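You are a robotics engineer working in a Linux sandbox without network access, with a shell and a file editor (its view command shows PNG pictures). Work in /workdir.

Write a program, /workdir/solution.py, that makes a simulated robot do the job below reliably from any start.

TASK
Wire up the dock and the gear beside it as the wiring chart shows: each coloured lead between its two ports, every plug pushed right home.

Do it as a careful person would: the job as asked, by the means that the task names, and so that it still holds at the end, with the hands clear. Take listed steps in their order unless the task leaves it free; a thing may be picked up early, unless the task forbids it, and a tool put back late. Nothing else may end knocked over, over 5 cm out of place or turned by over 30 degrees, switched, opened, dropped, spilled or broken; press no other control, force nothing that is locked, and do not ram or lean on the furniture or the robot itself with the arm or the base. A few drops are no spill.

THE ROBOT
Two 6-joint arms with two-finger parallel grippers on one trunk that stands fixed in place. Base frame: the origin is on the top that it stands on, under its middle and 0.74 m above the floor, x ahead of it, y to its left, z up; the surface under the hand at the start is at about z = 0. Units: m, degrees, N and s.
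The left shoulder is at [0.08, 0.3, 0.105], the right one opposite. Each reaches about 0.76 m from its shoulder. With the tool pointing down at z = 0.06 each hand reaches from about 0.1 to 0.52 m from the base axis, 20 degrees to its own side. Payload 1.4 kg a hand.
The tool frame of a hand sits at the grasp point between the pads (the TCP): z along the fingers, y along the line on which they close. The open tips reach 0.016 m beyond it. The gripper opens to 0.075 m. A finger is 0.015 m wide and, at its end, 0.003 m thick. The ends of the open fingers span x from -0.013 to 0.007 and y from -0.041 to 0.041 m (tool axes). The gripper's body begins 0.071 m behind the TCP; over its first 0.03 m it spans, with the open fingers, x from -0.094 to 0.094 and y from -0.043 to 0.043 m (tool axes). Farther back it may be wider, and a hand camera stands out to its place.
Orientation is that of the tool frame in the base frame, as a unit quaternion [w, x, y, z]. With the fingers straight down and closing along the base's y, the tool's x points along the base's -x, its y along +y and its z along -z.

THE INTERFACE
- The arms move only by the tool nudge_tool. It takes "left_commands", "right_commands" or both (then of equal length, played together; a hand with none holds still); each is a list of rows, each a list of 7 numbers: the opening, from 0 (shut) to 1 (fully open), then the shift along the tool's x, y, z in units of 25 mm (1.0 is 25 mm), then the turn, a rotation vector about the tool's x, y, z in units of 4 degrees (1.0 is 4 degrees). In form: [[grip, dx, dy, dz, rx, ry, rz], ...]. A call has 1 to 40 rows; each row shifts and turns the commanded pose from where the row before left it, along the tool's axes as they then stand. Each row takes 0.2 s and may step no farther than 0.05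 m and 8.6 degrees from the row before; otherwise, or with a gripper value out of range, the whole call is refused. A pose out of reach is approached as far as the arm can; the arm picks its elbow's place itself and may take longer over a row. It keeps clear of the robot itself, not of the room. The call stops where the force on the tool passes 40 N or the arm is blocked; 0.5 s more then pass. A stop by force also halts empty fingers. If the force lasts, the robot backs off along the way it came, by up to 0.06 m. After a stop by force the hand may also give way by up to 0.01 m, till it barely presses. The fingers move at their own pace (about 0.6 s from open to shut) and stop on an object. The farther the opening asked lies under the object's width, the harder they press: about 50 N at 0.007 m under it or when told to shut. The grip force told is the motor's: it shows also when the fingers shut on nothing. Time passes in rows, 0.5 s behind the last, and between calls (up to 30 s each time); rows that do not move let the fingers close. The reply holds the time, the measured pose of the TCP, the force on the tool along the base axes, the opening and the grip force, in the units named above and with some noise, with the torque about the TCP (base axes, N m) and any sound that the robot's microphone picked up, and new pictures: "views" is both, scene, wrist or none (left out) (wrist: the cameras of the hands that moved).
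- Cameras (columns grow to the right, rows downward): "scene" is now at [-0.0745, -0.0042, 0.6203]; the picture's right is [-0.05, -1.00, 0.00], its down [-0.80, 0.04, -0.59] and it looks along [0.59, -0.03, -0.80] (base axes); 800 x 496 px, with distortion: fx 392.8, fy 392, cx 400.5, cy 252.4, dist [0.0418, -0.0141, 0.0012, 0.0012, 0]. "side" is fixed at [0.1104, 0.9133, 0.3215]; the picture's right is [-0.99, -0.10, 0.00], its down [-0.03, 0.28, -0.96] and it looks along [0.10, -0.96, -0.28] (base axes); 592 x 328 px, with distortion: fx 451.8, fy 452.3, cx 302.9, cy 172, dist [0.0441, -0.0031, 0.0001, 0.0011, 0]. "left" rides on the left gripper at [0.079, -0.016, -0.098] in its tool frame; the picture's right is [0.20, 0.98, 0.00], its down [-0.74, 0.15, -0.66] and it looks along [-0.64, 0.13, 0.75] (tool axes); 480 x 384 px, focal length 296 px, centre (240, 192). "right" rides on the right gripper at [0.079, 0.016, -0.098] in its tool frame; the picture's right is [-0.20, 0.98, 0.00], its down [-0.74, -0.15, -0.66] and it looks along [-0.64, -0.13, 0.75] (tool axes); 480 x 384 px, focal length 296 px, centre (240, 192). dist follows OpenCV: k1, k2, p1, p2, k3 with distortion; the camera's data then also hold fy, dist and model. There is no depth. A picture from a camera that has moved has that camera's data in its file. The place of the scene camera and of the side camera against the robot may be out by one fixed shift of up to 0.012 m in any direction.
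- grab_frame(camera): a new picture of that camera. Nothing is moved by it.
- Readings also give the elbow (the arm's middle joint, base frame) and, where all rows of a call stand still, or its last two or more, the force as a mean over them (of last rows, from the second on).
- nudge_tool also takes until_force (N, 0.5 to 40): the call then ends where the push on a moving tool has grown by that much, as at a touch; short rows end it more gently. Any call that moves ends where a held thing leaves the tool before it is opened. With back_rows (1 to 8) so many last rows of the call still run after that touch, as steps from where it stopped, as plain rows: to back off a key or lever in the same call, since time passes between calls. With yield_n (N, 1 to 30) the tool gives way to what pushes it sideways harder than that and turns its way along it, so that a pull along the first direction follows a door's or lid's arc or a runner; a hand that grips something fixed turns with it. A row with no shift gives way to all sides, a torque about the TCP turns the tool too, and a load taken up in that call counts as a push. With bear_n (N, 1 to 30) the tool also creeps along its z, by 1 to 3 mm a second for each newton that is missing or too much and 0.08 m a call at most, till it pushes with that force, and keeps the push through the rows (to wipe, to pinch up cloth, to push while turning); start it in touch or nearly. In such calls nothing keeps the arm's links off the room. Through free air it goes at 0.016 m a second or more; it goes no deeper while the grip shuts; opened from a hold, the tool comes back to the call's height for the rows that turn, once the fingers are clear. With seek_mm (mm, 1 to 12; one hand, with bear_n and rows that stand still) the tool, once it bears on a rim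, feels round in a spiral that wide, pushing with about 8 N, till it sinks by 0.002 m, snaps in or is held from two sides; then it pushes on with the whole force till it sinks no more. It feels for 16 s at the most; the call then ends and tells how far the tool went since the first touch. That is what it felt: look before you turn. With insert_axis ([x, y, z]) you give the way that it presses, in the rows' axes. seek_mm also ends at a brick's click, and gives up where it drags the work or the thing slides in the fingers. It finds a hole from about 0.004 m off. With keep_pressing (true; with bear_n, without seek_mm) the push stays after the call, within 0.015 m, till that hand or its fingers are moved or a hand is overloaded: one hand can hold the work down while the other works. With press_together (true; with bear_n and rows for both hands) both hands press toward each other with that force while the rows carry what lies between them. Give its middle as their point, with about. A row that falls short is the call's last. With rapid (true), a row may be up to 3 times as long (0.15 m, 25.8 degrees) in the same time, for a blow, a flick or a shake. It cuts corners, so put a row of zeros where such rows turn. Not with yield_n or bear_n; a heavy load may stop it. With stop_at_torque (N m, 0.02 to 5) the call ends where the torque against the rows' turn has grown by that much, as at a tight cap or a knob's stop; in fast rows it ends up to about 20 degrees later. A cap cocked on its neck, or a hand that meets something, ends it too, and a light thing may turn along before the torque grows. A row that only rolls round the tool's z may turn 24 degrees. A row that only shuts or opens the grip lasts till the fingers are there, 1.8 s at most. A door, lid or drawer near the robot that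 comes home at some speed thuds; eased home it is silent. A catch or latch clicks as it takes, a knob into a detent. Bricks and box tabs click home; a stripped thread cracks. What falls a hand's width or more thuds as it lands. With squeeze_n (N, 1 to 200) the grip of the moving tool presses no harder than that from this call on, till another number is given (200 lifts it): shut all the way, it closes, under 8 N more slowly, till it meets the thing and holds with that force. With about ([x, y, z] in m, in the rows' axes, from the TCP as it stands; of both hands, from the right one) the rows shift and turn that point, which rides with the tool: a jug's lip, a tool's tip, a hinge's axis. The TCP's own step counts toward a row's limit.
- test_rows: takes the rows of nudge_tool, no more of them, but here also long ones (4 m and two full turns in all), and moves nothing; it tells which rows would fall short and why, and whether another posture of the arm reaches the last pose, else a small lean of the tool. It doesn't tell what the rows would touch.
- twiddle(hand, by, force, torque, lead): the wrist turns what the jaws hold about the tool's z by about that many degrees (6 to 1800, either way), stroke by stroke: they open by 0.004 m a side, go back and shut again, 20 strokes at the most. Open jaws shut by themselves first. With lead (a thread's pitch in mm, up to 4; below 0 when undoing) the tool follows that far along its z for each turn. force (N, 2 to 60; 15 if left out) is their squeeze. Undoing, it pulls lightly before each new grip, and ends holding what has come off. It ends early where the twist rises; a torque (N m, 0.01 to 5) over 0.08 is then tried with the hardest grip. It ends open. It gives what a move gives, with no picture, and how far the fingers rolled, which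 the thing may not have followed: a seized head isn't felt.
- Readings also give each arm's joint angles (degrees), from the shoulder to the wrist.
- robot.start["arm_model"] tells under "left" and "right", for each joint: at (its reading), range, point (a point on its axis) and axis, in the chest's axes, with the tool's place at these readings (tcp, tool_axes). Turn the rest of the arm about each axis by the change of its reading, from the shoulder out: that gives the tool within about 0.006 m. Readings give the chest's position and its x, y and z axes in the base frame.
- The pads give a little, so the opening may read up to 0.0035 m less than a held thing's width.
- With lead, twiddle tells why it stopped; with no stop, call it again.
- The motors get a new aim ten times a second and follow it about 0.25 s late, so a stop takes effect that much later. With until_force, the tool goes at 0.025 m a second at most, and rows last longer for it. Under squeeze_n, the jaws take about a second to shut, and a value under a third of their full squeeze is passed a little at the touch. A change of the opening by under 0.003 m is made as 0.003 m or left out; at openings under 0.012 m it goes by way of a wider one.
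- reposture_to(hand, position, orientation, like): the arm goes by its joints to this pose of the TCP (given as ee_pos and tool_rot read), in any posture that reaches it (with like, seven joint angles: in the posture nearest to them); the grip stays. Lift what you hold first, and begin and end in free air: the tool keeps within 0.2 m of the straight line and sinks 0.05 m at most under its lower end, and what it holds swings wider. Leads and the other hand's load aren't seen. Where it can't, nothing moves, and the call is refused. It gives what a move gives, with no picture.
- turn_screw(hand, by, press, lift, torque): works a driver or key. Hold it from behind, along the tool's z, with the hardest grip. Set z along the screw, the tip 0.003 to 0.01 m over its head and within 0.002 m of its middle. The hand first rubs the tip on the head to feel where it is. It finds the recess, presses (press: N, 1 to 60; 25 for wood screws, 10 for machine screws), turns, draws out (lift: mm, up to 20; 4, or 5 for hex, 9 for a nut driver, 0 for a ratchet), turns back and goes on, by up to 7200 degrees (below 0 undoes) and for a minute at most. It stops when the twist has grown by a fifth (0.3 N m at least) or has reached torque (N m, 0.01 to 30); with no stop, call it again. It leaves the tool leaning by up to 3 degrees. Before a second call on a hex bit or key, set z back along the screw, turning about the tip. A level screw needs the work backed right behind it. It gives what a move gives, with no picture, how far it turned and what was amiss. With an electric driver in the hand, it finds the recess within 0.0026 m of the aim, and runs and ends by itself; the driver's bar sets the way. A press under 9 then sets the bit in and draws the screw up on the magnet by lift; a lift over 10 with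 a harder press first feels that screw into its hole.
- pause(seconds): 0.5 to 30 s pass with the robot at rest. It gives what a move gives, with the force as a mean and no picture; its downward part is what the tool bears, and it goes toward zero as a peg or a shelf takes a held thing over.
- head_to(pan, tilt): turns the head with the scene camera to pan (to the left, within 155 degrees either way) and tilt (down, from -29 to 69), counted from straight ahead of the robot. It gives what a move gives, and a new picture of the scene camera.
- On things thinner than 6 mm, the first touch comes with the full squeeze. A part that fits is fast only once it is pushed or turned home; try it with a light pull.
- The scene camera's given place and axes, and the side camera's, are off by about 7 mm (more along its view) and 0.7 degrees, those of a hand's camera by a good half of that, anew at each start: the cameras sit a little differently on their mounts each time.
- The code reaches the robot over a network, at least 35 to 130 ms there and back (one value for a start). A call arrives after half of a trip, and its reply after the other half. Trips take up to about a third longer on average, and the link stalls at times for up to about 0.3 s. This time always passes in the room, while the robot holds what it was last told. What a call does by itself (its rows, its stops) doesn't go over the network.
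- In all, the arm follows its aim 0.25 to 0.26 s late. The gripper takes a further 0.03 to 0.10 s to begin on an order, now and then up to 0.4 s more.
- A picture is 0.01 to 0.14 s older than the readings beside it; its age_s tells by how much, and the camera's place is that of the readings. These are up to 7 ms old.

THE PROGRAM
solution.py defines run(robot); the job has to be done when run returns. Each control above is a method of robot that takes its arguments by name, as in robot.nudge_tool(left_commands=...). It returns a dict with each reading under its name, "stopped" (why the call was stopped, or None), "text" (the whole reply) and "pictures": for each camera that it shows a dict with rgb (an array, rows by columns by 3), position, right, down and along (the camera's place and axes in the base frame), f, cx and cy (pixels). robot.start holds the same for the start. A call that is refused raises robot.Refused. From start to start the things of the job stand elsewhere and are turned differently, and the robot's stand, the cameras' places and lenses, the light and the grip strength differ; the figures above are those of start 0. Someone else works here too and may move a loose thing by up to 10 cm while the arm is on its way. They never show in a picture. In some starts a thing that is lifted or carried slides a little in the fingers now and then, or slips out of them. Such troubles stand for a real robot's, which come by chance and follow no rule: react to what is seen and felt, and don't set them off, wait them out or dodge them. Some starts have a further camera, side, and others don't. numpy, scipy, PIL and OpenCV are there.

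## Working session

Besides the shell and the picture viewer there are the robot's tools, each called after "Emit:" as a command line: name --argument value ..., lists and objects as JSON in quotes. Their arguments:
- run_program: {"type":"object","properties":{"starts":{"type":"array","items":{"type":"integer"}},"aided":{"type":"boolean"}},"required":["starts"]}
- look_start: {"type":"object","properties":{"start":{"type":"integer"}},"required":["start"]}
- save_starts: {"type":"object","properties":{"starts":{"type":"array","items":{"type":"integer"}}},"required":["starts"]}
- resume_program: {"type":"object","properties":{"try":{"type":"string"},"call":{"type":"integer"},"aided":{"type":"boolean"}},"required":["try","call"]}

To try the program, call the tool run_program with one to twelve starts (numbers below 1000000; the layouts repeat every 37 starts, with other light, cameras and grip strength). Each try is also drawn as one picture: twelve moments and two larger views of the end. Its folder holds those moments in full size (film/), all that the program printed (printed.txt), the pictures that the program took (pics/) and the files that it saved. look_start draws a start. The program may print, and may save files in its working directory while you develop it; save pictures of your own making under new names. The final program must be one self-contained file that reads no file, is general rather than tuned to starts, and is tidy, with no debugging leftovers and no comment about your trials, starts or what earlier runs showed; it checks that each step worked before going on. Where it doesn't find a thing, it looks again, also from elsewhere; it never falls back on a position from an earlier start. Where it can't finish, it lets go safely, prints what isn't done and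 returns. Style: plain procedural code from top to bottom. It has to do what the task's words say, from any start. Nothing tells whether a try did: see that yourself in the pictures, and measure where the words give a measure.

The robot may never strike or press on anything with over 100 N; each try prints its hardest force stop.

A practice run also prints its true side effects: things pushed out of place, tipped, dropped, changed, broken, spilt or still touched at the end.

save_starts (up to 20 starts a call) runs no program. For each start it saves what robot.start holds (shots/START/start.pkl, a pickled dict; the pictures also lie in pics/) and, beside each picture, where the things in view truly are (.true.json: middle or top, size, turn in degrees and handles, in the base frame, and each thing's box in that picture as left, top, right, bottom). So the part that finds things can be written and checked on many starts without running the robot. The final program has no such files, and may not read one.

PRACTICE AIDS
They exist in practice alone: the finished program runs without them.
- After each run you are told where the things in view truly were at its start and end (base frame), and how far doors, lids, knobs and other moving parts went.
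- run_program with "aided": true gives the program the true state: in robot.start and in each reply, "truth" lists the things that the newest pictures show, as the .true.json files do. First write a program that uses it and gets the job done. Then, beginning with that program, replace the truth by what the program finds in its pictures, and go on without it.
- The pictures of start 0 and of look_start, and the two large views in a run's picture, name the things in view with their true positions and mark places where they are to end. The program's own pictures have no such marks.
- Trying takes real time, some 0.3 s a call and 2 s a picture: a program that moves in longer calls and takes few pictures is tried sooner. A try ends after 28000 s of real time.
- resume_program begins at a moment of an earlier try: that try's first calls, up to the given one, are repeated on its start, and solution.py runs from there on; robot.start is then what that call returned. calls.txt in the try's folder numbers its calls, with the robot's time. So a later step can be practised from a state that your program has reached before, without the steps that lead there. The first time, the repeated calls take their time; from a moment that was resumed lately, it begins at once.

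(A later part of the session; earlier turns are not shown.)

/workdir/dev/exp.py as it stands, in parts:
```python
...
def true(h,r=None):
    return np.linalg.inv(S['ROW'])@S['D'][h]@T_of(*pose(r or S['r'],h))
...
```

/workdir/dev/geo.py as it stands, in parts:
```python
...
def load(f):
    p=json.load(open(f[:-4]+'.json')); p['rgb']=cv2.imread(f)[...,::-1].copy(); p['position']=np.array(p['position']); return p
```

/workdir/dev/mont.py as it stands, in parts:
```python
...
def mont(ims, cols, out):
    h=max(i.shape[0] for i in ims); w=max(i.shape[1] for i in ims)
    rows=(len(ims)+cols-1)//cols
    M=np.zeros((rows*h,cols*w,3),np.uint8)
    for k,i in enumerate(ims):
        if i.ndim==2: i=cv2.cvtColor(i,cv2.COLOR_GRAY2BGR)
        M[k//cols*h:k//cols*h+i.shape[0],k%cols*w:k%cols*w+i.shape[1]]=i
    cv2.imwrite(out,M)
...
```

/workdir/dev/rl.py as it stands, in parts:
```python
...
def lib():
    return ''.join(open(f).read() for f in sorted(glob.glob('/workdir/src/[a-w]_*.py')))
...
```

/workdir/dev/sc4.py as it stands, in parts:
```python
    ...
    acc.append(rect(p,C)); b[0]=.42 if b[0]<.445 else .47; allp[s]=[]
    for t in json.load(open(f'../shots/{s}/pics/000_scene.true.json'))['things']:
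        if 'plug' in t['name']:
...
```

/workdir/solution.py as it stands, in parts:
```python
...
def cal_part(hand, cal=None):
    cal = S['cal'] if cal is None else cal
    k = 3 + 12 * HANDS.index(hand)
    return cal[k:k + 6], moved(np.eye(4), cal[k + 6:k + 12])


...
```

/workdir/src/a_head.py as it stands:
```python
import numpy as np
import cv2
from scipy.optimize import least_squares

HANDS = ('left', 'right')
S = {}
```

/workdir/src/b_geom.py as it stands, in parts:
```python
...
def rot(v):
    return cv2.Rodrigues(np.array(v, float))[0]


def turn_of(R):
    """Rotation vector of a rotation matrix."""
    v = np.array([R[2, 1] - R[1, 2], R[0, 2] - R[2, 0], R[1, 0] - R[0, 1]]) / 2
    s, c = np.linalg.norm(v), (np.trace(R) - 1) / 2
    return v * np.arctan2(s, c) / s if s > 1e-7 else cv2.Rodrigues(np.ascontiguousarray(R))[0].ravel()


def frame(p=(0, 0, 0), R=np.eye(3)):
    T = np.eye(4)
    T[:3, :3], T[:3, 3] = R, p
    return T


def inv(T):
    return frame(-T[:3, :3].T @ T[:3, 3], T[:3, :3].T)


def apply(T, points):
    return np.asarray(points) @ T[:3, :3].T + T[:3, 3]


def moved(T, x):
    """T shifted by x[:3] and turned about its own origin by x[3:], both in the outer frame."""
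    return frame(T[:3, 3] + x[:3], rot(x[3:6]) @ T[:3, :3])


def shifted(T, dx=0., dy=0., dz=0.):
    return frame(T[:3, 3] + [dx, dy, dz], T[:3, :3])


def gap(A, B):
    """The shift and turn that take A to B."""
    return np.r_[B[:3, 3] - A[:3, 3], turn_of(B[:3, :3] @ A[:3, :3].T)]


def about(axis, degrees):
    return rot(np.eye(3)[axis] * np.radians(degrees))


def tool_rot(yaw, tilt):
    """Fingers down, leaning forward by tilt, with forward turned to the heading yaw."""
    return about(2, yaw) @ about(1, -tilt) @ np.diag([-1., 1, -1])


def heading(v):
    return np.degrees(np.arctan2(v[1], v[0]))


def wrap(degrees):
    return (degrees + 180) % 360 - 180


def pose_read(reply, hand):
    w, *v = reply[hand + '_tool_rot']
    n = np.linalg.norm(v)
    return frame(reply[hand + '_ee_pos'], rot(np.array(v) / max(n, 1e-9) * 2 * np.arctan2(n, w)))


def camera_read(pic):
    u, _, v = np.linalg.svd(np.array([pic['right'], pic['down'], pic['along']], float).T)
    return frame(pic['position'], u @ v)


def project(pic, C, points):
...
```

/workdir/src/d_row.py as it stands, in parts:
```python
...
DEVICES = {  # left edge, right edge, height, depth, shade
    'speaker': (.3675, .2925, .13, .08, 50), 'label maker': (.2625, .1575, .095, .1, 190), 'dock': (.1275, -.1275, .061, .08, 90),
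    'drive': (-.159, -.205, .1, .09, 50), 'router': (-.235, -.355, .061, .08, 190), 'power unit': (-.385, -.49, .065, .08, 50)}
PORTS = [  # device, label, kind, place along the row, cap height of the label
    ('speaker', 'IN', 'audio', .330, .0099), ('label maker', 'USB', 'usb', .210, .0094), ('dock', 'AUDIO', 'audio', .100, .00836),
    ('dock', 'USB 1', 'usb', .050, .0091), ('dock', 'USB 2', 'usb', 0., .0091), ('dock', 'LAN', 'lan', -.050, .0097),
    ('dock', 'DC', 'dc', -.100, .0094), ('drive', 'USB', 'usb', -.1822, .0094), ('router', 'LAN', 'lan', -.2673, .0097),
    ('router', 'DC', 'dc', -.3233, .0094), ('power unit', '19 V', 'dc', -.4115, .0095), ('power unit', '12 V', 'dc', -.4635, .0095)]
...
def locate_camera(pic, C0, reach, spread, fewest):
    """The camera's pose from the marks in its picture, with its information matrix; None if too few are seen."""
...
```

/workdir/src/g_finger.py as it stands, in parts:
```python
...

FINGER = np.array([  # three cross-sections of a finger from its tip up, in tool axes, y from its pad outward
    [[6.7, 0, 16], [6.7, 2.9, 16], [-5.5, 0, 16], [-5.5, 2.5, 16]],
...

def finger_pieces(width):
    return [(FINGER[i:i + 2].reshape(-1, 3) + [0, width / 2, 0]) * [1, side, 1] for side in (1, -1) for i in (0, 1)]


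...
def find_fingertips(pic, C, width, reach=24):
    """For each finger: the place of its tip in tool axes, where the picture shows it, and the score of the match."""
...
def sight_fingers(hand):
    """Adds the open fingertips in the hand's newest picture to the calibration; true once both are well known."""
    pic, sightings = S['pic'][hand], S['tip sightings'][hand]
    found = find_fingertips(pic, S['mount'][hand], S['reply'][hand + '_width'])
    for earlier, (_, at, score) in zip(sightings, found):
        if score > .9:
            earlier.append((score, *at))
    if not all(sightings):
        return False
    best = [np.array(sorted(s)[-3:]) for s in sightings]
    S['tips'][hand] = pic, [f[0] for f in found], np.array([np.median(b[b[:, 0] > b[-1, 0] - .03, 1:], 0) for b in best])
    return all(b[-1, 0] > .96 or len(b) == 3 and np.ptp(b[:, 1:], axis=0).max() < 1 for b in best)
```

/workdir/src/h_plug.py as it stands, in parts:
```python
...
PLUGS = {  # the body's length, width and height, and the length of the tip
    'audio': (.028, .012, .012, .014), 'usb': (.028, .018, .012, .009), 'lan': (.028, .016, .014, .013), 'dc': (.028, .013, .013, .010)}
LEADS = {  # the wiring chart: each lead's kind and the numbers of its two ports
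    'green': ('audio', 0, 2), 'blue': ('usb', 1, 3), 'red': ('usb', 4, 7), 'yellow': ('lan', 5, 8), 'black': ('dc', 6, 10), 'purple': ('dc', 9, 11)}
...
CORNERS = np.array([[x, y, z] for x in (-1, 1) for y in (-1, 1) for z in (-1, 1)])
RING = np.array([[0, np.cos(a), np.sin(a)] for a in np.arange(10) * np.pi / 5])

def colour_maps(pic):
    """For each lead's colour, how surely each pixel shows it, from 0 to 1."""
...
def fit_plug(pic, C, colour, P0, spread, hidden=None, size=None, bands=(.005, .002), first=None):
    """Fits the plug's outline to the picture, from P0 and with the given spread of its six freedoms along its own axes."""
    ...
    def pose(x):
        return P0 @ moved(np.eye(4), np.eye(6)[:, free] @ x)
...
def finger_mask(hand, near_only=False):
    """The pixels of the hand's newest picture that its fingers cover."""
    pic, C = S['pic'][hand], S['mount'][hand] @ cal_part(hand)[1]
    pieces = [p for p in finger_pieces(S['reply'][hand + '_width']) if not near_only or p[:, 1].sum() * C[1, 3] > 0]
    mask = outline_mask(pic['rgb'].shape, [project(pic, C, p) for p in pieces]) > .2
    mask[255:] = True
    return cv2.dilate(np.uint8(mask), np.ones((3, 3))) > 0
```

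View /workdir/v/a.png

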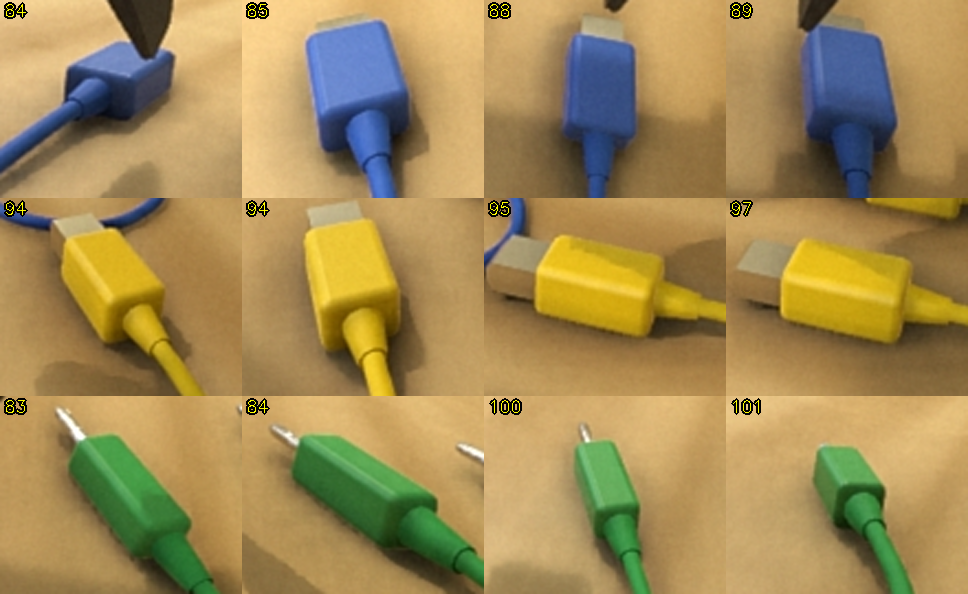

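```bash
cd /workdir; mkdir -p old; cp -r src old/src1; rm src/t*.py; cat > src/c_arm.py <<'E'


# ---------------------------------------------------------------- the arms' model
# The world frame stands on the desk under the dock's USB 2 port: x into the devices, y to the left.
# S['told'] holds each arm as the robot describes it, in the base frame; S['arm'] holds it as calibrated, in the world frame.

JOINTS = [0, 1, 3, 4, 5, 6]


def load_arm(start, hand):
    m = start['arm_model'][hand]
    chest = frame(start['chest position'], np.array(start['chest axes'], float).T)
    axes = np.array(m['axis'], float)[JOINTS] @ chest[:3, :3].T
    u, _, v = np.linalg.svd(np.array(m['tool_axes'], float).T)
    return dict(at=np.radians(m['at'])[JOINTS], range=np.radians(m['range'])[JOINTS], axes=axes / np.linalg.norm(axes, axis=1)[:, None],
                points=apply(chest, np.array(m['point'], float)[JOINTS]), tool=chest @ frame(m['tcp'], u @ v))


def forward(arm, q):
    """The tool's pose, the joints' axes and a point on each."""
    R, p, axes, points = np.eye(3), np.zeros(3), np.empty((6, 3)), np.empty((6, 3))
    for i, angle in enumerate(q - arm['at']):
        axes[i], points[i] = R @ arm['axes'][i], R @ arm['points'][i] + p
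        R = R @ rot(arm['axes'][i] * angle)
        p = points[i] - R @ arm['points'][i]
    return frame(p, R) @ arm['tool'], axes, points


def jacobian(axes, points, at):
    a, r = axes.T, (at - points).T
    return np.r_[a[[1, 2, 0]] * r[[2, 0, 1]] - a[[2, 0, 1]] * r[[1, 2, 0]], a]


def tool_at(hand, q):
    return forward(S['arm'][hand], q)[0]


def joints_for(hand, T, q=None, margin=4.):
    """The joint readings that put the tool at T, or None where the arm can't reach it."""
    arm = S['arm'][hand]
    if q is None:
        bearing = heading(T[:3, 3] - .16 * T[:3, 2] - .04 * T[:3, 0] - arm['points'][0])
        q = np.radians([-bearing, 30, 70, 70, 90, wrap(heading(T[:3, 1]) - bearing - 90)])
    for _ in range(20):
        at, axes, points = forward(arm, q)
        miss = gap(at, T)
        if np.abs(miss).max() < 2e-5:
            low, high = arm['range'].T + np.radians([[margin], [-margin]])
            return q if np.all((q > low) & (q < high)) else None
        J = jacobian(axes, points, at[:3, 3])
        step = np.linalg.solve(J.T @ J + 1e-5 * np.eye(6), J.T @ miss)
        q = q + step / max(1, np.abs(step).max() / .5)
    return None


def joints_read(reply, hand):
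    """The joint readings, refined by the finer reading of the tool's pose."""
    q, weight = np.radians(reply[hand + '_joint angles'])[JOINTS], np.array([5, 5, 5, 1, 1, 1])
    at, axes, points = forward(S['told'][hand], q)
    J = jacobian(axes, points, at[:3, 3]) * weight[:, None]
    return q + np.linalg.solve(J.T @ J + 1e-3 * np.eye(6), J.T @ (gap(at, pose_read(reply, hand)) * weight))
E
cat > src/e_cal.py <<'E'


# ---------------------------------------------------------------- calibration of the hands
# Each hand has these errors: its base (6), its joints (6), its gripper's place (3) and its camera's mount (6).

CAL_SPREAD = np.r_[.02, .02, .004, .01, .012, .04, .02, .02, .02, .04, .04, .05, [.003] * 6, [.007] * 3]


def use_calibration(hand, cal):
    told, W = S['told'][hand], moved(S['base'], cal[:6])
    S['cal'][hand], S['mount'][hand] = cal, S['told mount'][hand] @ moved(np.eye(4), cal[15:])
    S['arm'][hand] = dict(at=told['at'] - cal[6:12], range=told['range'], axes=told['axes'] @ W[:3, :3].T,
                          points=apply(W, told['points']), tool=W @ told['tool'] @ frame(cal[12:15]))


def camera(hand):
    return tool_at(hand, S['q'][hand]) @ S['mount'][hand]


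def point_slopes(hand, q, place):
    """The pose of a frame that rides on the tool, and how it changes with the errors."""
    T, axes, points = forward(S['arm'][hand], q)
    P, J = T @ place, np.zeros((6, len(CAL_SPREAD)))
    J[:3, :3], J[:3, 12:15] = np.eye(3), T[:3, :3]
    J[:, 3:6] = jacobian(np.eye(3), np.tile(S['base'][:3, 3] + S['cal'][hand][:3], (3, 1)), P[:3, 3])
    J[:, 6:12] = jacobian(axes, points, P[:3, 3])
    return P, J


def calibrate(hand):
    """Fits the hand's errors to all its sightings of the fronts and of its fingertips, and to its touches of the desk."""
    for _ in range(3):
        cal, terms = S['cal'][hand], []
        for q, seen, info in S['fixes'][hand]:
            C, J = point_slopes(hand, q, S['mount'][hand])
            J[:3, 15:18] = J[3:, 18:] = C[:3, :3]
            miss = gap(C, seen)
            terms.append((J, miss, info / max(1, miss @ info @ miss / 20)))
        for q, tip, height in S['touches'][hand]:
            P, J = point_slopes(hand, q, frame(tip))
            terms.append((J[2:3], [height - P[2, 3]], np.eye(1) / .0004 ** 2))
        if hand in S['tips']:
            pic, tips, seen = S['tips'][hand]
            shown = np.array([project(pic, S['mount'][hand] @ moved(np.eye(4), d), tips).ravel() for d in np.eye(7, 6) * 1e-5])
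            terms.append((np.c_[np.zeros((4, 15)), (shown[:6] - shown[6]).T / 1e-5], seen.ravel() - shown[6], np.eye(4) / .4 ** 2))
        H = np.diag(CAL_SPREAD ** -2.) + sum(J.T @ info @ J for J, _, info in terms)
        g = -cal / CAL_SPREAD ** 2 + sum(J.T @ info @ miss for J, miss, info in terms)
        use_calibration(hand, cal + np.linalg.solve(H, g))


def sight_row(hand, reach=.006, spread=(.002, .01), fewest=3):
    """Finds the fronts in the hand's newest picture, and adds that sighting to the calibration."""
    fix = locate_camera(S['pic'][hand], camera(hand), reach, spread, fewest)
    if fix:
        slack = np.diag(np.repeat([.0007, .004], 3) ** 2)
        S['fixes'][hand].append((S['q'][hand], fix['C'], np.linalg.inv(np.linalg.inv(fix['info'] + 1e-3 * np.eye(6)) + slack)))
        calibrate(hand)
    return fix
E
python3 - <<'E'
s=open('src/g_finger.py').read()
s=s.replace("find_fingertips(pic, S['mount'][hand], ","find_fingertips(pic, S['told mount'][hand], ")
open('src/g_finger.py','w').write(s)
s=open('src/h_plug.py').read()
s=s.replace("S['mount'][hand] @ cal_part(hand)[1]","S['mount'][hand]")
open('src/h_plug.py','w').write(s)
s=open('src/d_row.py').read()
s=s.replace("(.2625, .1575, .095, .1, 190)","(.2625, .1575, .095, .085, 190)")
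open('src/d_row.py','w').write(s)
E
cat > src/f_room.py <<'E'


# ---------------------------------------------------------------- keeping clear of things

WALL_Y = -.65
BOXES = np.array([[0, right, -1, depth, left, height] for left, right, height, depth, _ in DEVICES.values()] + [
    [.05, -.36, -1, .09, -.23, .17],  # the router's aerials
    [.09, -.29, -1, 1, .19, .25], [.15, -.29, -1, 1, .19, .6],  # the chart on its stand
    [.24, -2, -1, 1, 2, 2], [-2, -2, -1, 2, WALL_Y, 2]])
FINGER = np.array([  # three cross-sections of a finger from its tip up, in tool axes, y from its pad outward
    [[6.7, 0, 16], [6.7, 2.9, 16], [-5.5, 0, 16], [-5.5, 2.5, 16]],
    [[6.7, .9, -11], [6.7, 7.8, -11], [-28.6, .9, -10], [-28.6, 4, -10]],
    [[6.7, 3.3, -51], [6.7, 24.3, -51], [-82, 3.3, -41.5], [-82, 15, -41.5]]]) / 1000
FINGER_POINTS = np.r_[np.linspace(FINGER[0], FINGER[1], 5).reshape(-1, 3), np.linspace(FINGER[1], FINGER[2], 8)[1:].reshape(-1, 3),
                      [[x, y, z] for x in (-.094, -.045, .007) for y in (0, .02 if x < -.05 else .033) for z in (-.045 - .008 * (x > -.05), -.06)]
                      if False else [[-.094, 0, -.043], [-.094, .02, -.043], [-.094, .02, -.06], [-.045, .033, -.052], [.007, .033, -.052]]]
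PALM = np.array([[x, y, -.073, .012] for x in (-.082, -.043, -.004) for y in (-.036, 0, .036)] + [[-.043, 0, z, .038] for z in (-.105, -.14, -.175)])


def arm_balls(hand, q, width):
    """Points on the fingers, then balls that cover the rest of the hand, then six that cover the arm from the wrist to the shoulder."""
    T, axes, points = forward(S['arm'][hand], q)
    lens, fingers = S['mount'][hand], FINGER_POINTS + [0, width / 2, 0]
    cube = lens[:3, 3] - .012 * lens[:3, 2]
    rise = np.cross(points[3] - points[2], axes[2]) * .23
    centres = np.r_[apply(T, np.r_[fingers, fingers * [1, -1, 1], [cube, cube * [.5, .5, 1] - [0, 0, .008]], PALM[:, :3]]),
                    [points[4] + .028 * axes[4], points[3]], np.linspace(points[3], points[2] + rise, 5)[1:], np.linspace(points[2], points[1], 4)]
    return centres, np.r_[np.zeros(2 * len(fingers)), .014, .008, PALM[:, 3], [.055] * 2, [.06] * 8]


def robot_balls(hand):
    """Balls that cover the other arm, both arms' feet and the head's pole."""
    other = HANDS[hand == 'left']
    centres, radii = arm_balls(other, S['q'][other], .075)
    fixed = apply(S['base'], np.r_[np.linspace([0, 0, .03], [-.11, 0, .58], 9), [[.06, y, z] for y in (-.3, .3) for z in (.03, .1)]])
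    keep = (radii > 0) | (np.arange(len(radii)) % 5 == 0)
    return np.r_[centres[keep], fixed], np.r_[radii[keep] + .02, [.065] * 2, [.04] * 7, [.055] * 4]


def clearance(hand, q, width, floor=0., others=None):
    """How far the arm is from the devices, the room, the plugs that are in, the rest of the robot, and the given floor."""
    centres, radii = arm_balls(hand, q, width)
    plugged = [[-.045, PORTS[n][3] - .009, -1, 0, PORTS[n][3] + .009, .038] for n in S['home']]
    boxes = np.r_[BOXES, np.reshape(plugged, (-1, 6))]
    out = np.maximum(boxes[:, :3] - centres[:, None], centres[:, None] - boxes[:, 3:])
    room = (np.linalg.norm(np.maximum(out, 0), axis=2) + np.minimum(out.max(2), 0)).min(1)
    room = np.minimum(room, np.minimum(centres[:, 2] - floor, centres[:, 0] - S['base'][0, 3] + .14))
    balls, sizes = robot_balls(hand) if others is None else others
    body = (cdist(centres[:-4], np.r_[balls, centres[-3:]]) - np.r_[sizes, radii[-3:] - .015]).min(1)
    return min((room - radii).min(), (body - radii[:-4])[:-2].min())


def way_clearance(hand, a, b, width, floor, least):
    """True if the arm keeps the least clearance on its way from the joints a to b."""
    others, count = robot_balls(hand), int(np.abs(b - a) @ [.5, .5, .4, .2, .2, .1] / .015) + 2
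    shares = sorted(np.linspace(0, 1, count)[1:], key=lambda s: s * 4.7 % 1)
    return all(clearance(hand, a + (b - a) * s, width, floor, others) > least for s in shares)


def hub(hand, bearing, radius=.24, height=.15):
    """Joints that hold the hand upright at this bearing from its shoulder."""
    shoulder = S['arm'][hand]['points'][0] * [1, 1, 0]
    return joints_for(hand, frame(shoulder + about(2, bearing) @ [radius, 0, height], tool_rot(bearing, 5)))


def find_way(hand, a, b, width):
    """Joint readings that lead from a to b with the fingers above the leads, or None."""
    floor = .012
    least = min(.012, clearance(hand, a, width, floor) - .002, clearance(hand, b, width, floor) - .002)

    def raised(q, back, up):
        return joints_for(hand, shifted(tool_at(hand, q), -back, 0, up), q, 0)

    def ways():
        yield [b]
        lifts = ((0, .03), (.04, .02), (.04, .06), (0, .1), (.08, .12))
        for lift in lifts:
            yield [raised((a + b) / 2, *lift), b]
            yield [raised(a, *lift), raised(b, *lift), b]
            yield [raised(a, *lift), raised((a + b) / 2, lift[0] * 2, lift[1] * 1.5), raised(b, *lift), b]
        for share in (.5, .2, .8, 0, 1):
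            for radius, height in ((.24, .12), (.17, .2), (.3, .2)):
                middle = hub(hand, -np.degrees(a[0] + (b[0] - a[0]) * share), radius, height)
                yield [middle, b]
                for lift in lifts[1:4]:
                    yield [raised(a, *lift), middle, raised(b, *lift), b]
    for way in ways():
        if all(q is not None for q in way) and all(way_clearance(hand, p, q, width, floor, least) for p, q in zip([a] + way, way)):
            return way
    return None
E
python3 - <<'E'
s=open('src/f_room.py').read()
a=s.index("                      [[x, y, z] for x in (-.094"); b=s.index("if False else ")+len("if False else ")
s=s[:a]+"                      "+s[b:]
open('src/f_room.py','w').write(s)
s=open('src/g_finger.py').read()
a=s.index("FINGER = np"); b=s.index("def finger_pieces")
s=s[:a]+s[b:]
open('src/g_finger.py','w').write(s)
s=open('src/a_head.py').read()
s=s.replace("from scipy.optimize import least_squares\n","from scipy.optimize import least_squares\nfrom scipy.spatial.distance import cdist\n")
open('src/a_head.py','w').write(s)
E
git -C /workdir status >/dev/null 2>&1 || true
mv src/f_move.py src/i_move.py; cat > src/i_move.py <<'E'


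# ---------------------------------------------------------------- moving
# S['q'] holds the joints as they read, S['aim'] the joints as they were last commanded.

STIFFNESS = np.array([250., 400., 300., 13., 9., 9.])  # N m per radian
OPEN = .075


def note(reply):
    S['reply'] = reply
    S['pic'].update(reply['pictures'])
    S['heard'] += [line for line in reply['text'].split('\n') if line.startswith('heard')]
    for hand in HANDS:
        S['q'][hand] = joints_read(reply, hand)
    return reply


def tool(hand):
    return tool_at(hand, S['q'][hand])


def opening(hand):
    return S['reply'][hand + '_width']


def force(hand):
    return S['base'][:3, :3] @ S['reply'][hand + '_contact_force']


def row_between(A, B, grip):
    d = inv(A) @ B
    return [float(v) for v in (grip, *d[:3, 3] / .025, *np.degrees(turn_of(d[:3, :3])) / 4)]


def follow(hand, joints, width=None, step=.04, hold=0, look=False, **options):
    """Moves through these joint readings, evenly in the joints from one to the next; true if nothing stopped it."""
    grip = S['grip'][hand] = S['grip'][hand] if width is None else min(1., width / OPEN)
    q, rows = S['aim'][hand], []
    for goal in joints:
        count, excess = 0, 2
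        while excess > 1:
            count = int(count * excess) + 1
            poses = [forward(S['told'][hand], q + (goal - q) * s)[0] for s in np.linspace(0, 1, count + 1)]
            part = [row_between(A, B, grip) for A, B in zip(poses, poses[1:])]
            excess = max(max(np.linalg.norm(r[1:4]) * .025 / step, np.linalg.norm(r[4:]) * 4 / 8) for r in part)
        rows, q = rows + part, goal
    rows += [[float(grip), 0, 0, 0, 0, 0, 0]] * max(hold, 2 * look)
    S['aim'][hand] = q
    while rows:
        part, rows = rows[:40], rows[40:]
        reply = note(S['robot'].nudge_tool(**{hand + '_commands': part}, views='wrist' if look and not rows else 'none', **options))
        if reply['stopped'] or 'out of reach' in reply['text']:
            S['aim'][hand] = S['q'][hand]
            return False
    return True


def line_joints(hand, A, B, q):
    """Joint readings along the straight way from A to B, or None if a part of it is out of reach."""
    d, joints = gap(A, B), []
    count = int(max(np.linalg.norm(d[:3]) / .035, np.linalg.norm(d[3:]) / .13)) + 1
    for s in np.linspace(0, 1, count + 1)[1:]:
        q = joints_for(hand, moved(A, d * s), q, 0)
        if q is None:
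            return None
        joints.append(q)
    return joints


def slide(hand, T, **options):
    """Moves the tool straight to T."""
    joints = line_joints(hand, tool_at(hand, S['aim'][hand]), T, S['aim'][hand])
    return joints is not None and follow(hand, joints, **options)


def creep(hand, T, **options):
    """A short step to T that carries on the last move, and allows for the lag of the joints after that."""
    q = joints_for(hand, T, S['q'][hand], 0)
    return q is not None and follow(hand, [q + np.clip(S['aim'][hand] - S['q'][hand], -.02, .02)], **options)


def travel(hand, q, width=None, **options):
    """Goes to the joints q on a way that is clear."""
    way = None if q is None else find_way(hand, S['aim'][hand], q, max(opening(hand), width or 0))
    return way is not None and follow(hand, way, width, **options)


def anchor(hand):
    """Repeats the commanded pose as an absolute order, so that it is known exactly."""
    T = forward(S['told'][hand], S['aim'][hand])[0]
    v = turn_of(T[:3, :3])
    angle = np.linalg.norm(v)
    try:
        note(S['robot'].reposture_to(hand=hand, position=T[:3, 3].tolist(), like=np.degrees(np.insert(S['aim'][hand], 2, 0)).tolist(),
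                                     orientation=np.r_[np.cos(angle / 2), v / angle * np.sin(angle / 2)].tolist()))
    except S['robot'].Refused:
        pass


def begin(robot):
    start = robot.start
    S.update(robot=robot, base=np.eye(4), home={}, heard=[], arm={}, cal={}, mount={}, tips={}, pic={}, q={}, grip=dict.fromkeys(HANDS, 1.))
    S['told'] = {hand: load_arm(start, hand) for hand in HANDS}
    S['told mount'] = {hand: inv(pose_read(start, hand)) @ camera_read(start['pictures'][hand]) for hand in HANDS}
    S['fixes'], S['touches'] = ({hand: [] for hand in HANDS} for _ in range(2))
    S['tip sightings'] = {hand: ([], []) for hand in HANDS}
    note(start)
    S['aim'] = dict(S['q'])


def place_row(row):
    S['base'] = inv(frame([row[0], row[1], 0], rot([0, 0, row[2]])))
    for hand in HANDS:
        use_calibration(hand, np.zeros(len(CAL_SPREAD)))
E
cat > dev/reach.py <<'E'
import sys; sys.path.insert(0,'dev')
from rl import *
exec(lib())
np.set_printoptions(precision=3, suppress=True, linewidth=170)
rows=pickle.load(open('dev/rows.pkl','rb'))
class R: pass
def setup(s):
    r=R(); r.start=pickle.load(open(f'shots/{s}/start.pkl','rb')); begin(r); row=rows[s]; row=row[0] if len(row)==2 else row; place_row(row); return row
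if __name__=='__main__':
  import time
  for s in (0,1,5,12):
    row=setup(s); print(s,row)
    for h in HANDS:
        o=HANDS[h=='left']; S['q'][o]=hub(o,90 if o=='left' else -90,.17,.2)
        line=''
        for n,p in enumerate(PORTS):
            for tilt in (40,47):
                q=joints_for(h,frame([-.025 if n else -.033,p[3],.0405],tool_rot(0,tilt))); q2=joints_for(h,frame([-.07,p[3],.045],tool_rot(0,tilt)))
                line+=' --' if q is None or q2 is None else ' %2d'%(clearance(h,q,.014)*1000)
            line+=' |'
        print(h[0],line)
  t=time.time(); [clearance('left',S['q']['left'],.03) for _ in range(100)]; print(time.time()-t)
E
python3 dev/reach.py
```

```text
0 [0.466 0.115 0.008]Traceback (most recent call last):
  File "/workdir/dev/reach.py", line 19, in <module>
    line+=' --' if q is None or q2 is None else ' %2d'%(clearance(h,q,.014)*1000)
                                                        ~~~~~~~~~^^^^^^^^^^
  File "<string>", line 415, in clearance
  File "<string>", line 401, in robot_balls
  File "<string>", line 389, in arm_balls
  File "<string>", line 111, in forward
TypeError: unsupported operand type(s) for -: 'NoneType' and 'float'
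```

```bash
cd /workdir; cat > /tmp/x.py <<'E'
import sys; sys.path.insert(0,'dev')
from reach import *
setup(0); h='left'
for j2,j3,j5 in ((0,95,80),(-20,110,80),(-20,105,75),(-35,120,80),(-45,125,80),(-50,120,80),(-60,130,80),(10,85,75),(-10,115,70),(-30,130,75)):
    q=np.radians([0,j2,j3,j5,90,0]); T,a,p=forward(S['told'][h],q); c,r=arm_balls(h,q,.075); c=apply(inv(S['base']),c)
    print((j2,j3,j5),'tcp',T[:3,3]-[.06,.3,0],'elbow',p[2]-[.06,.3,0],'max r %.3f min r %.3f top %.3f'%((c[:,0]+r).max()-.06,(c[:,0]-r).min()-.06,(c[:,2]+r).max()),'clear %.3f'%clearance(h,q,.075))
E
python3 /tmp/x.py
```

```text
(0, 95, 80) tcp [0.246 0.    0.164] elbow [0.02  0.    0.369] max r 0.398 min r -0.049 top 0.486 clear 0.045
(-20, 110, 80) tcp [0.173 0.    0.169] elbow [-0.071  0.     0.353] max r 0.309 min r -0.144 top 0.472 clear 0.045
(-20, 105, 75) tcp [0.209 0.    0.193] elbow [-0.071  0.     0.353] max r 0.312 min r -0.149 top 0.489 clear 0.045
(-35, 120, 80) tcp [0.127 0.    0.159] elbow [-0.132  0.     0.321] max r 0.247 min r -0.210 top 0.457 clear -0.008
(-45, 125, 80) tcp [0.105 0.    0.152] elbow [-0.167  0.     0.292] max r 0.208 min r -0.250 top 0.448 clear -0.048
(-50, 120, 80) tcp [0.109 0.    0.185] elbow [-0.183  0.     0.275] max r 0.178 min r -0.275 top 0.470 clear -0.072
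(-60, 130, 80) tcp [0.083 0.    0.147] elbow [-0.209  0.     0.237] max r 0.151 min r -0.301 top 0.432 clear -0.099
(10, 85, 75) tcp [0.313 0.    0.159] elbow [0.066 0.    0.365] max r 0.449 min r -0.040 top 0.482 clear 0.045
(-10, 115, 70) tcp [0.203 0.    0.116] elbow [-0.026  0.     0.365] max r 0.355 min r -0.086 top 0.483 clear 0.045
(-30, 130, 75) tcp [0.117 0.    0.107] elbow [-0.112  0.     0.334] max r 0.268 min r -0.176 top 0.452 clear -0.004
```

```bash
cd /workdir; python3 - <<'E'
s=open('src/f_room.py').read()
a=s.index("def hub("); b=s.index("def find_way")
s=s[:a]+'''def hub(bearing, lean=-20):
    """Joints that hold the hand upright and high at this bearing from its shoulder; with more lean it is farther out."""
    return np.radians([-bearing, lean, 95 - .75 * lean, 80, 90, 0])


'''+s[b:]
s=s.replace("""            for radius, height in ((.24, .12), (.17, .2), (.3, .2)):
                middle = hub(hand, -np.degrees(a[0] + (b[0] - a[0]) * share), radius, height)
""","""            for lean in (0, -20, 15):
                middle = hub(-np.degrees(a[0] + (b[0] - a[0]) * share), lean)
""")
open('src/f_room.py','w').write(s)
s=open('dev/reach.py').read()
s=s.replace("hub(o,90 if o=='left' else -90,.17,.2)","hub(90 if o=='left' else -90)")
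open('dev/reach.py','w').write(s)
E
python3 dev/reach.py; python3 -c "
import pickle,numpy as np
r=pickle.load(open('dev/rows.pkl','rb')); print([(s,round(float((r[s][0] if len(r[s])==2 else r[s])[1]),2)) for s in range(37)])"
```

```text
0 [0.466 0.115 0.008]
l  -3  7 |  0  7 |  9  9 |  9  9 |  9  9 |  9  9 |  9  9 |  0  5 | --  9 | -- -- | -- -- | -- -- |
r  -- -- | -- -- | -- -- | --  9 |  9  9 |  9  9 |  9  9 |  0  5 |  9  9 |  9  9 |  9  9 |  9  9 |
1 [0.424 0.024 0.004]
l  -3  7 |  0  7 |  9  9 |  9  9 |  9  9 |  9  9 |  9  9 |  0  5 | -- -- | -- -- | -- -- | -- -- |
r  -- -- | -- -- |  9  9 |  9  9 |  9  9 |  9  9 |  9  9 |  0  5 |  9  9 |  9  9 |  9  9 |  9  9 |
5 [ 0.469  0.069 -0.004]
l  -3  7 |  0  7 |  9  9 |  9  9 |  9  9 |  9  9 |  9  9 |  0  5 | -- -- | -- -- | -- -- | -- -- |
r  -- -- | -- -- | -- -- |  9  9 |  9  9 |  9  9 |  9  9 |  0  5 |  9  9 |  9  9 |  9  9 |  9  9 |
12 [ 0.476 -0.176  0.004]
l  -3  7 |  0  7 |  9  9 |  9  9 | -- -- | -- -- | -- -- | -- -- | -- -- | -- -- | -- -- | -- -- |
r  --  7 |  0  7 |  9  9 |  9  9 |  9  9 |  9  9 |  9  9 |  0  5 |  9  9 |  9  9 |  9  9 |  9  9 |
0.05055952072143555
[(0, 0.11), (1, 0.02), (2, 0.11), (3, -0.07), (4, 0.02), (5, 0.07), (6, 0.13), (7, -0.07), (8, -0.2), (9, -0.0), (10, 0.1), (11, 0.0), (12, -0.18), (13, 0.22), (14, -0.19), (15, 0.0), (16, 0.2), (17, 0.04), (18, -0.07), (19, 0.13), (20, -0.09), (21, -0.17), (22, -0.08), (23, 0.07), (24, 0.12), (25, 0.1), (26, -0.17), (27, 0.01), (28, 0.22), (29, 0.21), (30, -0.09), (31, 0.07), (32, 0.21), (33, -0.18), (34, 0.01), (35, 0.24), (36, 0.01)]
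```

```bash
cd /workdir; cat > src/j_find.py <<'E'


# ---------------------------------------------------------------- finding the loose plugs

def solid_mask(pic, C, hands):
    """The pixels that show the devices, the plugs that are in, the wall, the robot's pole and feet, or these arms."""
    plugged = [[-.04, PORTS[n][3] - .009, .022, 0, PORTS[n][3] + .009, .038] for n in S['home']]
    mask, outlines = np.zeros(pic['rgb'].shape[:2], np.uint8), []
    for box in np.r_[BOXES[:8].clip([-1, -1, 0] * 2), np.reshape(plugged, (-1, 6))]:
        for share in np.arange(4) / 4:
            low, size = box[:3], box[3:] - box[:3]
            corners = low + ((CORNERS + 1) / [2, 8, 2] + [0, share, 0]) * np.minimum(size, [.15, 1, 1])
            if ((corners - C[:3, 3]) @ C[:3, 2]).min() > .01:
                outlines.append(project(pic, C, corners))
    balls = [(c, r - .008) for c, r in zip(*fixed_balls())]
    for hand in hands:
        balls += [(c, max(r - .01, .012)) for c, r in zip(*arm_balls(hand, S['q'][hand], opening(hand)))]
    for centre, radius in balls:
        if (centre - C[:3, 3]) @ C[:3, 2] > radius + .02:
            outlines.append(project(pic, C, centre + radius * GLOBE))
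    for points in outlines:
        cv2.fillConvexPoly(mask, cv2.convexHull(np.int32(np.clip(points, -4000, 4000))), 1)
    return mask > 0


def make_view(pic, C, hidden, low, high, cell):
    """A picture with its camera's pose, and for each cell of a map of the desk from low to high the pixel that shows it."""
    xs, ys = np.arange(low[0], high[0], cell), np.arange(low[1], high[1], cell)
    points = np.dstack([*np.meshgrid(xs, ys, indexing='ij'), np.full((len(xs), len(ys)), .006)])
    pixels = np.float32(project(pic, C, points).reshape(len(xs), len(ys), 2))
    pixels[((points - C[:3, 3]) @ C[:3, 2] < .03) | (points[..., 1] < WALL_Y)] = -9
    return dict(pic=pic, C=C, hidden=hidden, low=np.array(low), cell=cell, pixels=pixels,
                seen=cv2.remap(np.float32(~hidden), pixels, None, cv2.INTER_NEAREST))


def desk_map(view, colour):
    return cv2.remap(colour_maps(view['pic'])[colour], view['pixels'], None, cv2.INTER_LINEAR) * view['seen']


def plug_template(size, angle, smear, cell, half):
    """Weights that reward the colour on a plug that lies at this angle, and punish it around the plug."""
    length, width, height = size[:3]
    ends = np.array([[1, 1], [1, -1], [-1, 1], [-1, -1]])

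    def drawn(*parts):
        mask = np.zeros((2 * half + 1,) * 2, np.uint8)
        for points, high in parts:
            points = np.array(points) @ about(2, angle)[:2, :2].T
            points = np.r_[points + smear * high / 2, points - smear * high / 2][:, ::-1] / cell + half
            cv2.fillConvexPoly(mask, cv2.convexHull(np.int32(points * 16)), 1, cv2.LINE_8, 4)
        return mask
    rear = -length / 2
    body = drawn((ends * [length / 2 - .002, width / 2 - .002], height * .8))
    relief = drawn(([[rear, .003], [rear, -.003], [rear - .01, .0012], [rear - .01, -.0012]], .004)) & ~body
    ring = drawn((ends * [length / 2 + .008, width / 2 + .005], height)) & ~drawn(
        (ends * [length / 2 + .001, width / 2 + .0005], height), (ends * [.01, .005] + [rear - .008, 0], .008))
    front = drawn((ends * [.004, .004] + [length / 2 + .006, 0], 0)) & ring
    return np.float32(.75 * body / body.sum() + .25 * relief / max(relief.sum(), 1) - .8 * ring / ring.sum() - .2 * front / max(front.sum(), 1))


def lying(place, angle, size):
    """The pose of a plug that lies on the desk with the middle of its body at this place."""
    return frame([place[0], place[1], size[2] / 2], about(2, angle)) @ frame([size[0] / 2, 0, 0])


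def middle(P):
    return apply(P, [-.014, 0, 0])


def find_plugs(view, colour, most=6):
    """The plugs of this colour that lie in the view, the surest first."""
    size, cell, C = PLUGS[LEADS[colour][0]], view['cell'], view['C']
    half, reach = round(.036 / cell), round(.008 / cell)
    shown = np.pad(desk_map(view, colour), half + reach)
    blobs, found = cv2.GaussianBlur(shown, (0, 0), .004 / cell), []
    blobs = (blobs - np.maximum(0, 2 * cv2.GaussianBlur(shown, (0, 0), .02 / cell) - .6))[half + reach:-half - reach, half + reach:-half - reach]
    for _ in range(most):
        _, peak, _, (j, i) = cv2.minMaxLoc(blobs)
        if peak < .35:
            break
        cv2.circle(blobs, (j, i), round(.014 / cell), 0, -1)
        place = view['low'] + np.array([i, j]) * cell
        smear, best = (place - C[:2, 3]) / (C[2, 3] - .006), (-1,)
        for angle in range(0, 360, 15):
            scores = cv2.matchTemplate(shown[i:i + 2 * (half + reach) + 1, j:j + 2 * (half + reach) + 1], plug_template(size, angle, smear, cell, half), cv2.TM_CCORR)
            _, score, _, at = cv2.minMaxLoc(scores)
            best = max(best, (score, angle, at))
        if best[0] > .35:
            P = lying(place + (np.array(best[2][::-1]) - reach) * cell, best[1], size)
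            fit = fit_plug(view['pic'], C, colour, P, (.005, .005, 0, 0, 0, .2), view['hidden'])
            if fit:
                found.append(dict(colour=colour, P=fit['P'], score=best[0], miss=fit['miss'], share=fit['share']))
    found.sort(key=lambda plug: -plug['score'])
    return [plug for n, plug in enumerate(found) if all(np.linalg.norm(middle(plug['P']) - middle(other['P'])) > .014 for other in found[:n])]
E
python3 - <<'E'
s=open('src/f_room.py').read()
a=s.index("def robot_balls"); b=s.index("def clearance")
s=s[:a]+'''def fixed_balls():
    """Balls that cover the head's pole and both arms' feet."""
    centres = np.r_[np.linspace([0, 0, .03], [-.11, 0, .58], 9), [[.06, y, z] for y in (-.3, .3) for z in (.03, .1)]]
    return apply(S['base'], centres), np.r_[[.065] * 2, [.04] * 7, [.055] * 4]


def robot_balls(hand):
    """Balls that cover the other arm and the robot's fixed parts."""
    other = HANDS[hand == 'left']
    (centres, radii), (fixed, sizes) = arm_balls(other, S['q'][other], .075), fixed_balls()
    keep = (radii > 0) | (np.arange(len(radii)) % 5 == 0)
    return np.r_[centres[keep], fixed], np.r_[radii[keep] + .02, sizes]


'''+s[b:]
open('src/f_room.py','w').write(s)
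s=open('src/h_plug.py').read()
s=s.replace("RING = np","GLOBE = np.array([rot(v)[2] for v in np.random.default_rng(0).normal(size=(80, 3)) * 2])\nRING = np")
open('src/h_plug.py','w').write(s)
E
cat > dev/det1.py <<'E'
import sys,json,time; sys.path.insert(0,'dev')
from reach import *
bad=[];errs=[];ims=[];FP=[];TP=[]
starts=list(map(int,sys.argv[1:])) or range(37)
for s in starts:
    setup(s); p=S['pic']['scene']; C=S['base']@camera_read(p); t=time.time()
    hid=solid_mask(p,C,HANDS); view=make_view(p,C,hid,(-.42,-.65),(.1,.65),.002)
    th=json.load(open(f'shots/{s}/pics/000_scene.true.json'))['things']; im=up(p).copy(); im[hid]//=2
    for col in LEADS:
        f=find_plugs(view,col); T=[(apply(S['base'],t['centre']),t['yaw']+90) for t in th if t['name']==col+' plug']
        used=set()
        for c,yaw in T:
            k=[i for i,g in enumerate(f) if np.linalg.norm((middle(g['P'])-c)[:2])<.025]; u=np.int32(project(p,C,c)[0])
            vis=1-hid[max(u[1]-5,0):u[1]+6,max(u[0]-9,0):u[0]+10].mean()
            if k: g=f[k[0]]; used.add(k[0]); e=wrap(heading(g['P'][:,0])-yaw); errs.append((*(middle(g['P'])-c)[:2]*1000,e)); TP.append((col,g['score'],g['miss'],s)); 
            if (not k or abs(e)>20) and vis>.9: print('MISS' if not k else 'TURN %d'%e,s,col,c.round(3),'vis %.2f'%vis)
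        for i,g in enumerate(f):
            if i not in used and len(T)==2: FP.append((s,col,round(g['score'],2),round(float(g['miss']),2),middle(g['P'])[:2].round(2)))
            a,b=np.int32(project(p,C,apply(g['P'],[[-.028,0,0],[.02,0,0]]))); cv2.arrowedLine(im,tuple(a),tuple(b),(255,255,255),1,tipLength=.2); cv2.putText(im,'%s%d'%(col[0],g['score']*100),tuple(b-[10,8]),0,.35,(255,255,0),1)
    ims.append(lab(im[150:430],s))
errs=np.array(errs); print(len(errs),np.median(errs,0),np.percentile(abs(errs),[50,90,98],axis=0),time.time()-t)
for col in LEADS:
    a=np.array([x[1:3] for x in TP if x[0]==col]); 
    if len(a): print(col,len(a),'score',np.percentile(a[:,0],[0,10,50,100]).round(2),'miss',np.percentile(a[:,1],[0,50,90,100]).round(2))
print(len(FP)); [print(f) for f in FP[:25]]
if len(starts)<9: mont(ims,1 if len(ims)<4 else 2,'v/a.png')
E
python3 dev/det1.py
```

```text
MISS 2 black [-0.24  -0.229  0.007] vis 1.00
MISS 6 black [-0.253 -0.261  0.007] vis 1.00
MISS 9 black [-0.325 -0.218  0.007] vis 1.00
MISS 9 black [-0.275 -0.204  0.007] vis 1.00
MISS 11 black [-0.24  -0.234  0.007] vis 1.00
MISS 11 black [-0.188 -0.226  0.007] vis 1.00
MISS 15 black [-0.309 -0.182  0.007] vis 1.00
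MISS 15 black [-0.26  -0.196  0.007] vis 1.00
MISS 17 black [-0.21  -0.336  0.007] vis 1.00
MISS 18 black [-0.349 -0.195  0.007] vis 1.00
MISS 25 black [-0.324 -0.133  0.007] vis 1.00
MISS 25 black [-0.274 -0.15   0.007] vis 1.00
MISS 28 black [-0.044 -0.165  0.007] vis 1.00
TURN 167 29 green [0.012 0.417 0.006] vis 0.99
MISS 30 black [-0.294 -0.142  0.007] vis 1.00
MISS 31 black [-0.304 -0.249  0.007] vis 1.00
MISS 32 black [-0.341 -0.156  0.007] vis 1.00
MISS 32 black [-0.29  -0.168  0.007] vis 1.00
MISS 34 black [-0.044 -0.371  0.007] vis 1.00
MISS 35 blue [-0.269  0.344  0.006] vis 1.00
MISS 35 black [-0.363 -0.163  0.007] vis 1.00
MISS 36 green [-0.024  0.42   0.006] vis 1.00
305 [-0.385  0.756 -1.037] [[ 6.474  6.255  1.568]
 [15.361 14.72   4.408]
 [19.867 19.986 50.133]] 1.3309814929962158
green 60 score [0.69 0.82 0.9  0.97] miss [0.12 0.15 0.18 0.21]
blue 48 score [0.37 0.77 0.85 0.93] miss [0.13 0.16 0.18 0.21]
red 74 score [0.86 0.89 0.92 0.96] miss [0.11 0.14 0.2  0.31]
yellow 74 score [0.61 0.82 0.88 0.96] miss [0.1  0.17 0.22 0.28]
black 42 score [0.51 0.76 0.87 0.94] miss [0.12 0.15 0.18 0.25]
purple 7 score [0.68 0.69 0.82 0.93] miss [0.15 0.16 0.19 0.22]
172
(0, 'green', 0.45, 0.24, array([-0.01,  0.07]))
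(0, 'black', 0.83, 0.3, array([0.02, 0.15]))
(0, 'black', 0.81, 0.42, array([ 0.01, -0.37]))
(0, 'black', 0.65, 0.47, array([ 0.05, -0.22]))
(1, 'black', 0.85, 0.37, array([0.02, 0.15]))
(1, 'black', 0.82, 0.43, array([ 0.02, -0.22]))
(1, 'black', 0.77, 0.3, array([ 0.01, -0.37]))
(2, 'black', 0.83, 0.36, array([ 0.01, -0.37]))
(2, 'black', 0.82, 0.46, array([-0.03,  0.6 ]))
(2, 'black', 0.78, 0.28, array([0.01, 0.15]))
(2, 'black', 0.75, 0.44, array([ 0.02, -0.22]))
(2, 'black', 0.69, 0.25, array([0.01, 0.28]))
(3, 'black', 0.92, 0.36, array([0.02, 0.28]))
(3, 'black', 0.86, 0.38, array([ 0.02, -0.15]))
(3, 'black', 0.73, 0.32, array([-0.  , -0.37]))
(4, 'red', 0.39, 0.23, array([-0.04, -0.29]))
(4, 'black', 0.87, 0.34, array([ 0.02, -0.22]))
(4, 'black', 0.79, 0.32, array([ 0.03, -0.15]))
(4, 'black', 0.76, 0.33, array([0.02, 0.15]))
(5, 'black', 0.89, 0.37, array([-0.02,  0.45]))
(5, 'black', 0.8, 0.39, array([ 0.02, -0.22]))
(5, 'black', 0.77, 0.44, array([ 0.06, -0.15]))
(6, 'black', 0.81, 0.44, array([-0.01,  0.37]))
(6, 'black', 0.81, 0.38, array([ 0.01, -0.37]))
(6, 'black', 0.74, 0.51, array([ 0.04, -0.22]))
```

```bash
cd /workdir; python3 - <<'E'
s=open('src/j_find.py').read()
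s=s.replace("""    return cv2.remap(colour_maps(view['pic'])[colour], view['pixels'], None, cv2.INTER_LINEAR) * view['seen']""","""    return cv2.remap(colour_maps(view['pic'])[colour], view['pixels'], None, cv2.INTER_LINEAR)""")
s=s.replace("""    blobs = (blobs - np.maximum(0, 2 * cv2.GaussianBlur(shown, (0, 0), .02 / cell) - .6))[half + reach:-half - reach, half + reach:-half - reach]
""","""    blobs = (blobs - np.maximum(0, 2 * cv2.GaussianBlur(shown, (0, 0), .014 / cell) - .7))[half + reach:-half - reach, half + reach:-half - reach]
    blobs *= view['seen']
""")
s=s.replace("most=6","most=8")
s=s.replace("""    pixels[((points - C[:3, 3]) @ C[:3, 2] < .03) | (points[..., 1] < WALL_Y)] = -9
""","""    pixels[((points - C[:3, 3]) @ C[:3, 2] < .03) | (points[..., 1] < WALL_Y)] = -9
    desk = (points[..., 0] < .005) | (points[..., 1] > DEVICES['speaker'][0]) | (points[..., 1] < DEVICES['power unit'][1])
""").replace("cv2.INTER_NEAREST))","cv2.INTER_NEAREST) * desk)")
open('src/j_find.py','w').write(s)
E
python3 dev/det1.py; rm -f v/a.png; python3 dev/det1.py 9 35 36 >/dev/null
```

```text
MISS 17 black [-0.21  -0.336  0.007] vis 1.00
MISS 35 blue [-0.269  0.344  0.006] vis 1.00
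MISS 36 green [-0.024  0.42   0.006] vis 1.00
329 [-0.385  0.491 -1.041] [[ 6.474  6.565  1.529]
 [15.351 14.461  4.369]
 [19.77  19.959 12.029]] 1.5576815605163574
green 60 score [0.69 0.82 0.91 0.97] miss [0.12 0.15 0.18 0.21]
blue 51 score [0.53 0.77 0.85 0.93] miss [0.13 0.16 0.18 0.21]
red 74 score [0.86 0.88 0.92 0.96] miss [0.11 0.14 0.2  0.31]
yellow 74 score [0.61 0.82 0.88 0.97] miss [0.1  0.17 0.22 0.28]
black 63 score [0.41 0.66 0.86 0.94] miss [0.12 0.15 0.19 0.3 ]
purple 7 score [0.8  0.81 0.87 0.97] miss [0.14 0.16 0.19 0.21]
224
(0, 'green', 0.44, 0.24, array([-0.  ,  0.09]))
(0, 'green', 0.44, 0.29, array([-0.  ,  0.08]))
(0, 'red', 0.44, 0.3, array([-0.  , -0.08]))
(0, 'black', 0.67, 0.42, array([ 0.01, -0.37]))
(0, 'black', 0.66, 0.48, array([-0.38,  0.11]))
(0, 'black', 0.61, 0.43, array([-0.41, -0.32]))
(0, 'black', 0.45, 0.18, array([ 0., -0.]))
(1, 'black', 0.66, 0.3, array([ 0.01, -0.37]))
(1, 'black', 0.66, 0.34, array([0.02, 0.15]))
(1, 'black', 0.63, 0.21, array([-0.04, -0.66]))
(1, 'black', 0.59, 0.4, array([-0.34,  0.2 ]))
(2, 'green', 0.37, 0.29, array([-0.01,  0.2 ]))
(2, 'green', 0.36, 0.2, array([-0.01,  0.21]))
(2, 'black', 0.69, 0.21, array([-0.37, -0.52]))
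(2, 'black', 0.67, 0.47, array([0.01, 0.63]))
(2, 'black', 0.64, 0.4, array([-0.39,  0.11]))
(2, 'black', 0.41, 0.26, array([-0.01,  0.18]))
(3, 'green', 0.39, 0.34, array([-0.04,  0.2 ]))
(3, 'black', 0.66, 0.31, array([-0.  , -0.37]))
(3, 'black', 0.62, 0.38, array([-0.38,  0.31]))
(3, 'black', 0.57, 0.41, array([-0.41, -0.13]))
(3, 'black', 0.52, 0.35, array([-0.38, -0.13]))
(4, 'red', 0.39, 0.23, array([-0.04, -0.29]))
(4, 'red', 0.37, 0.23, array([-0.04, -0.28]))
(4, 'black', 0.7, 0.27, array([-0.36, -0.44]))
```

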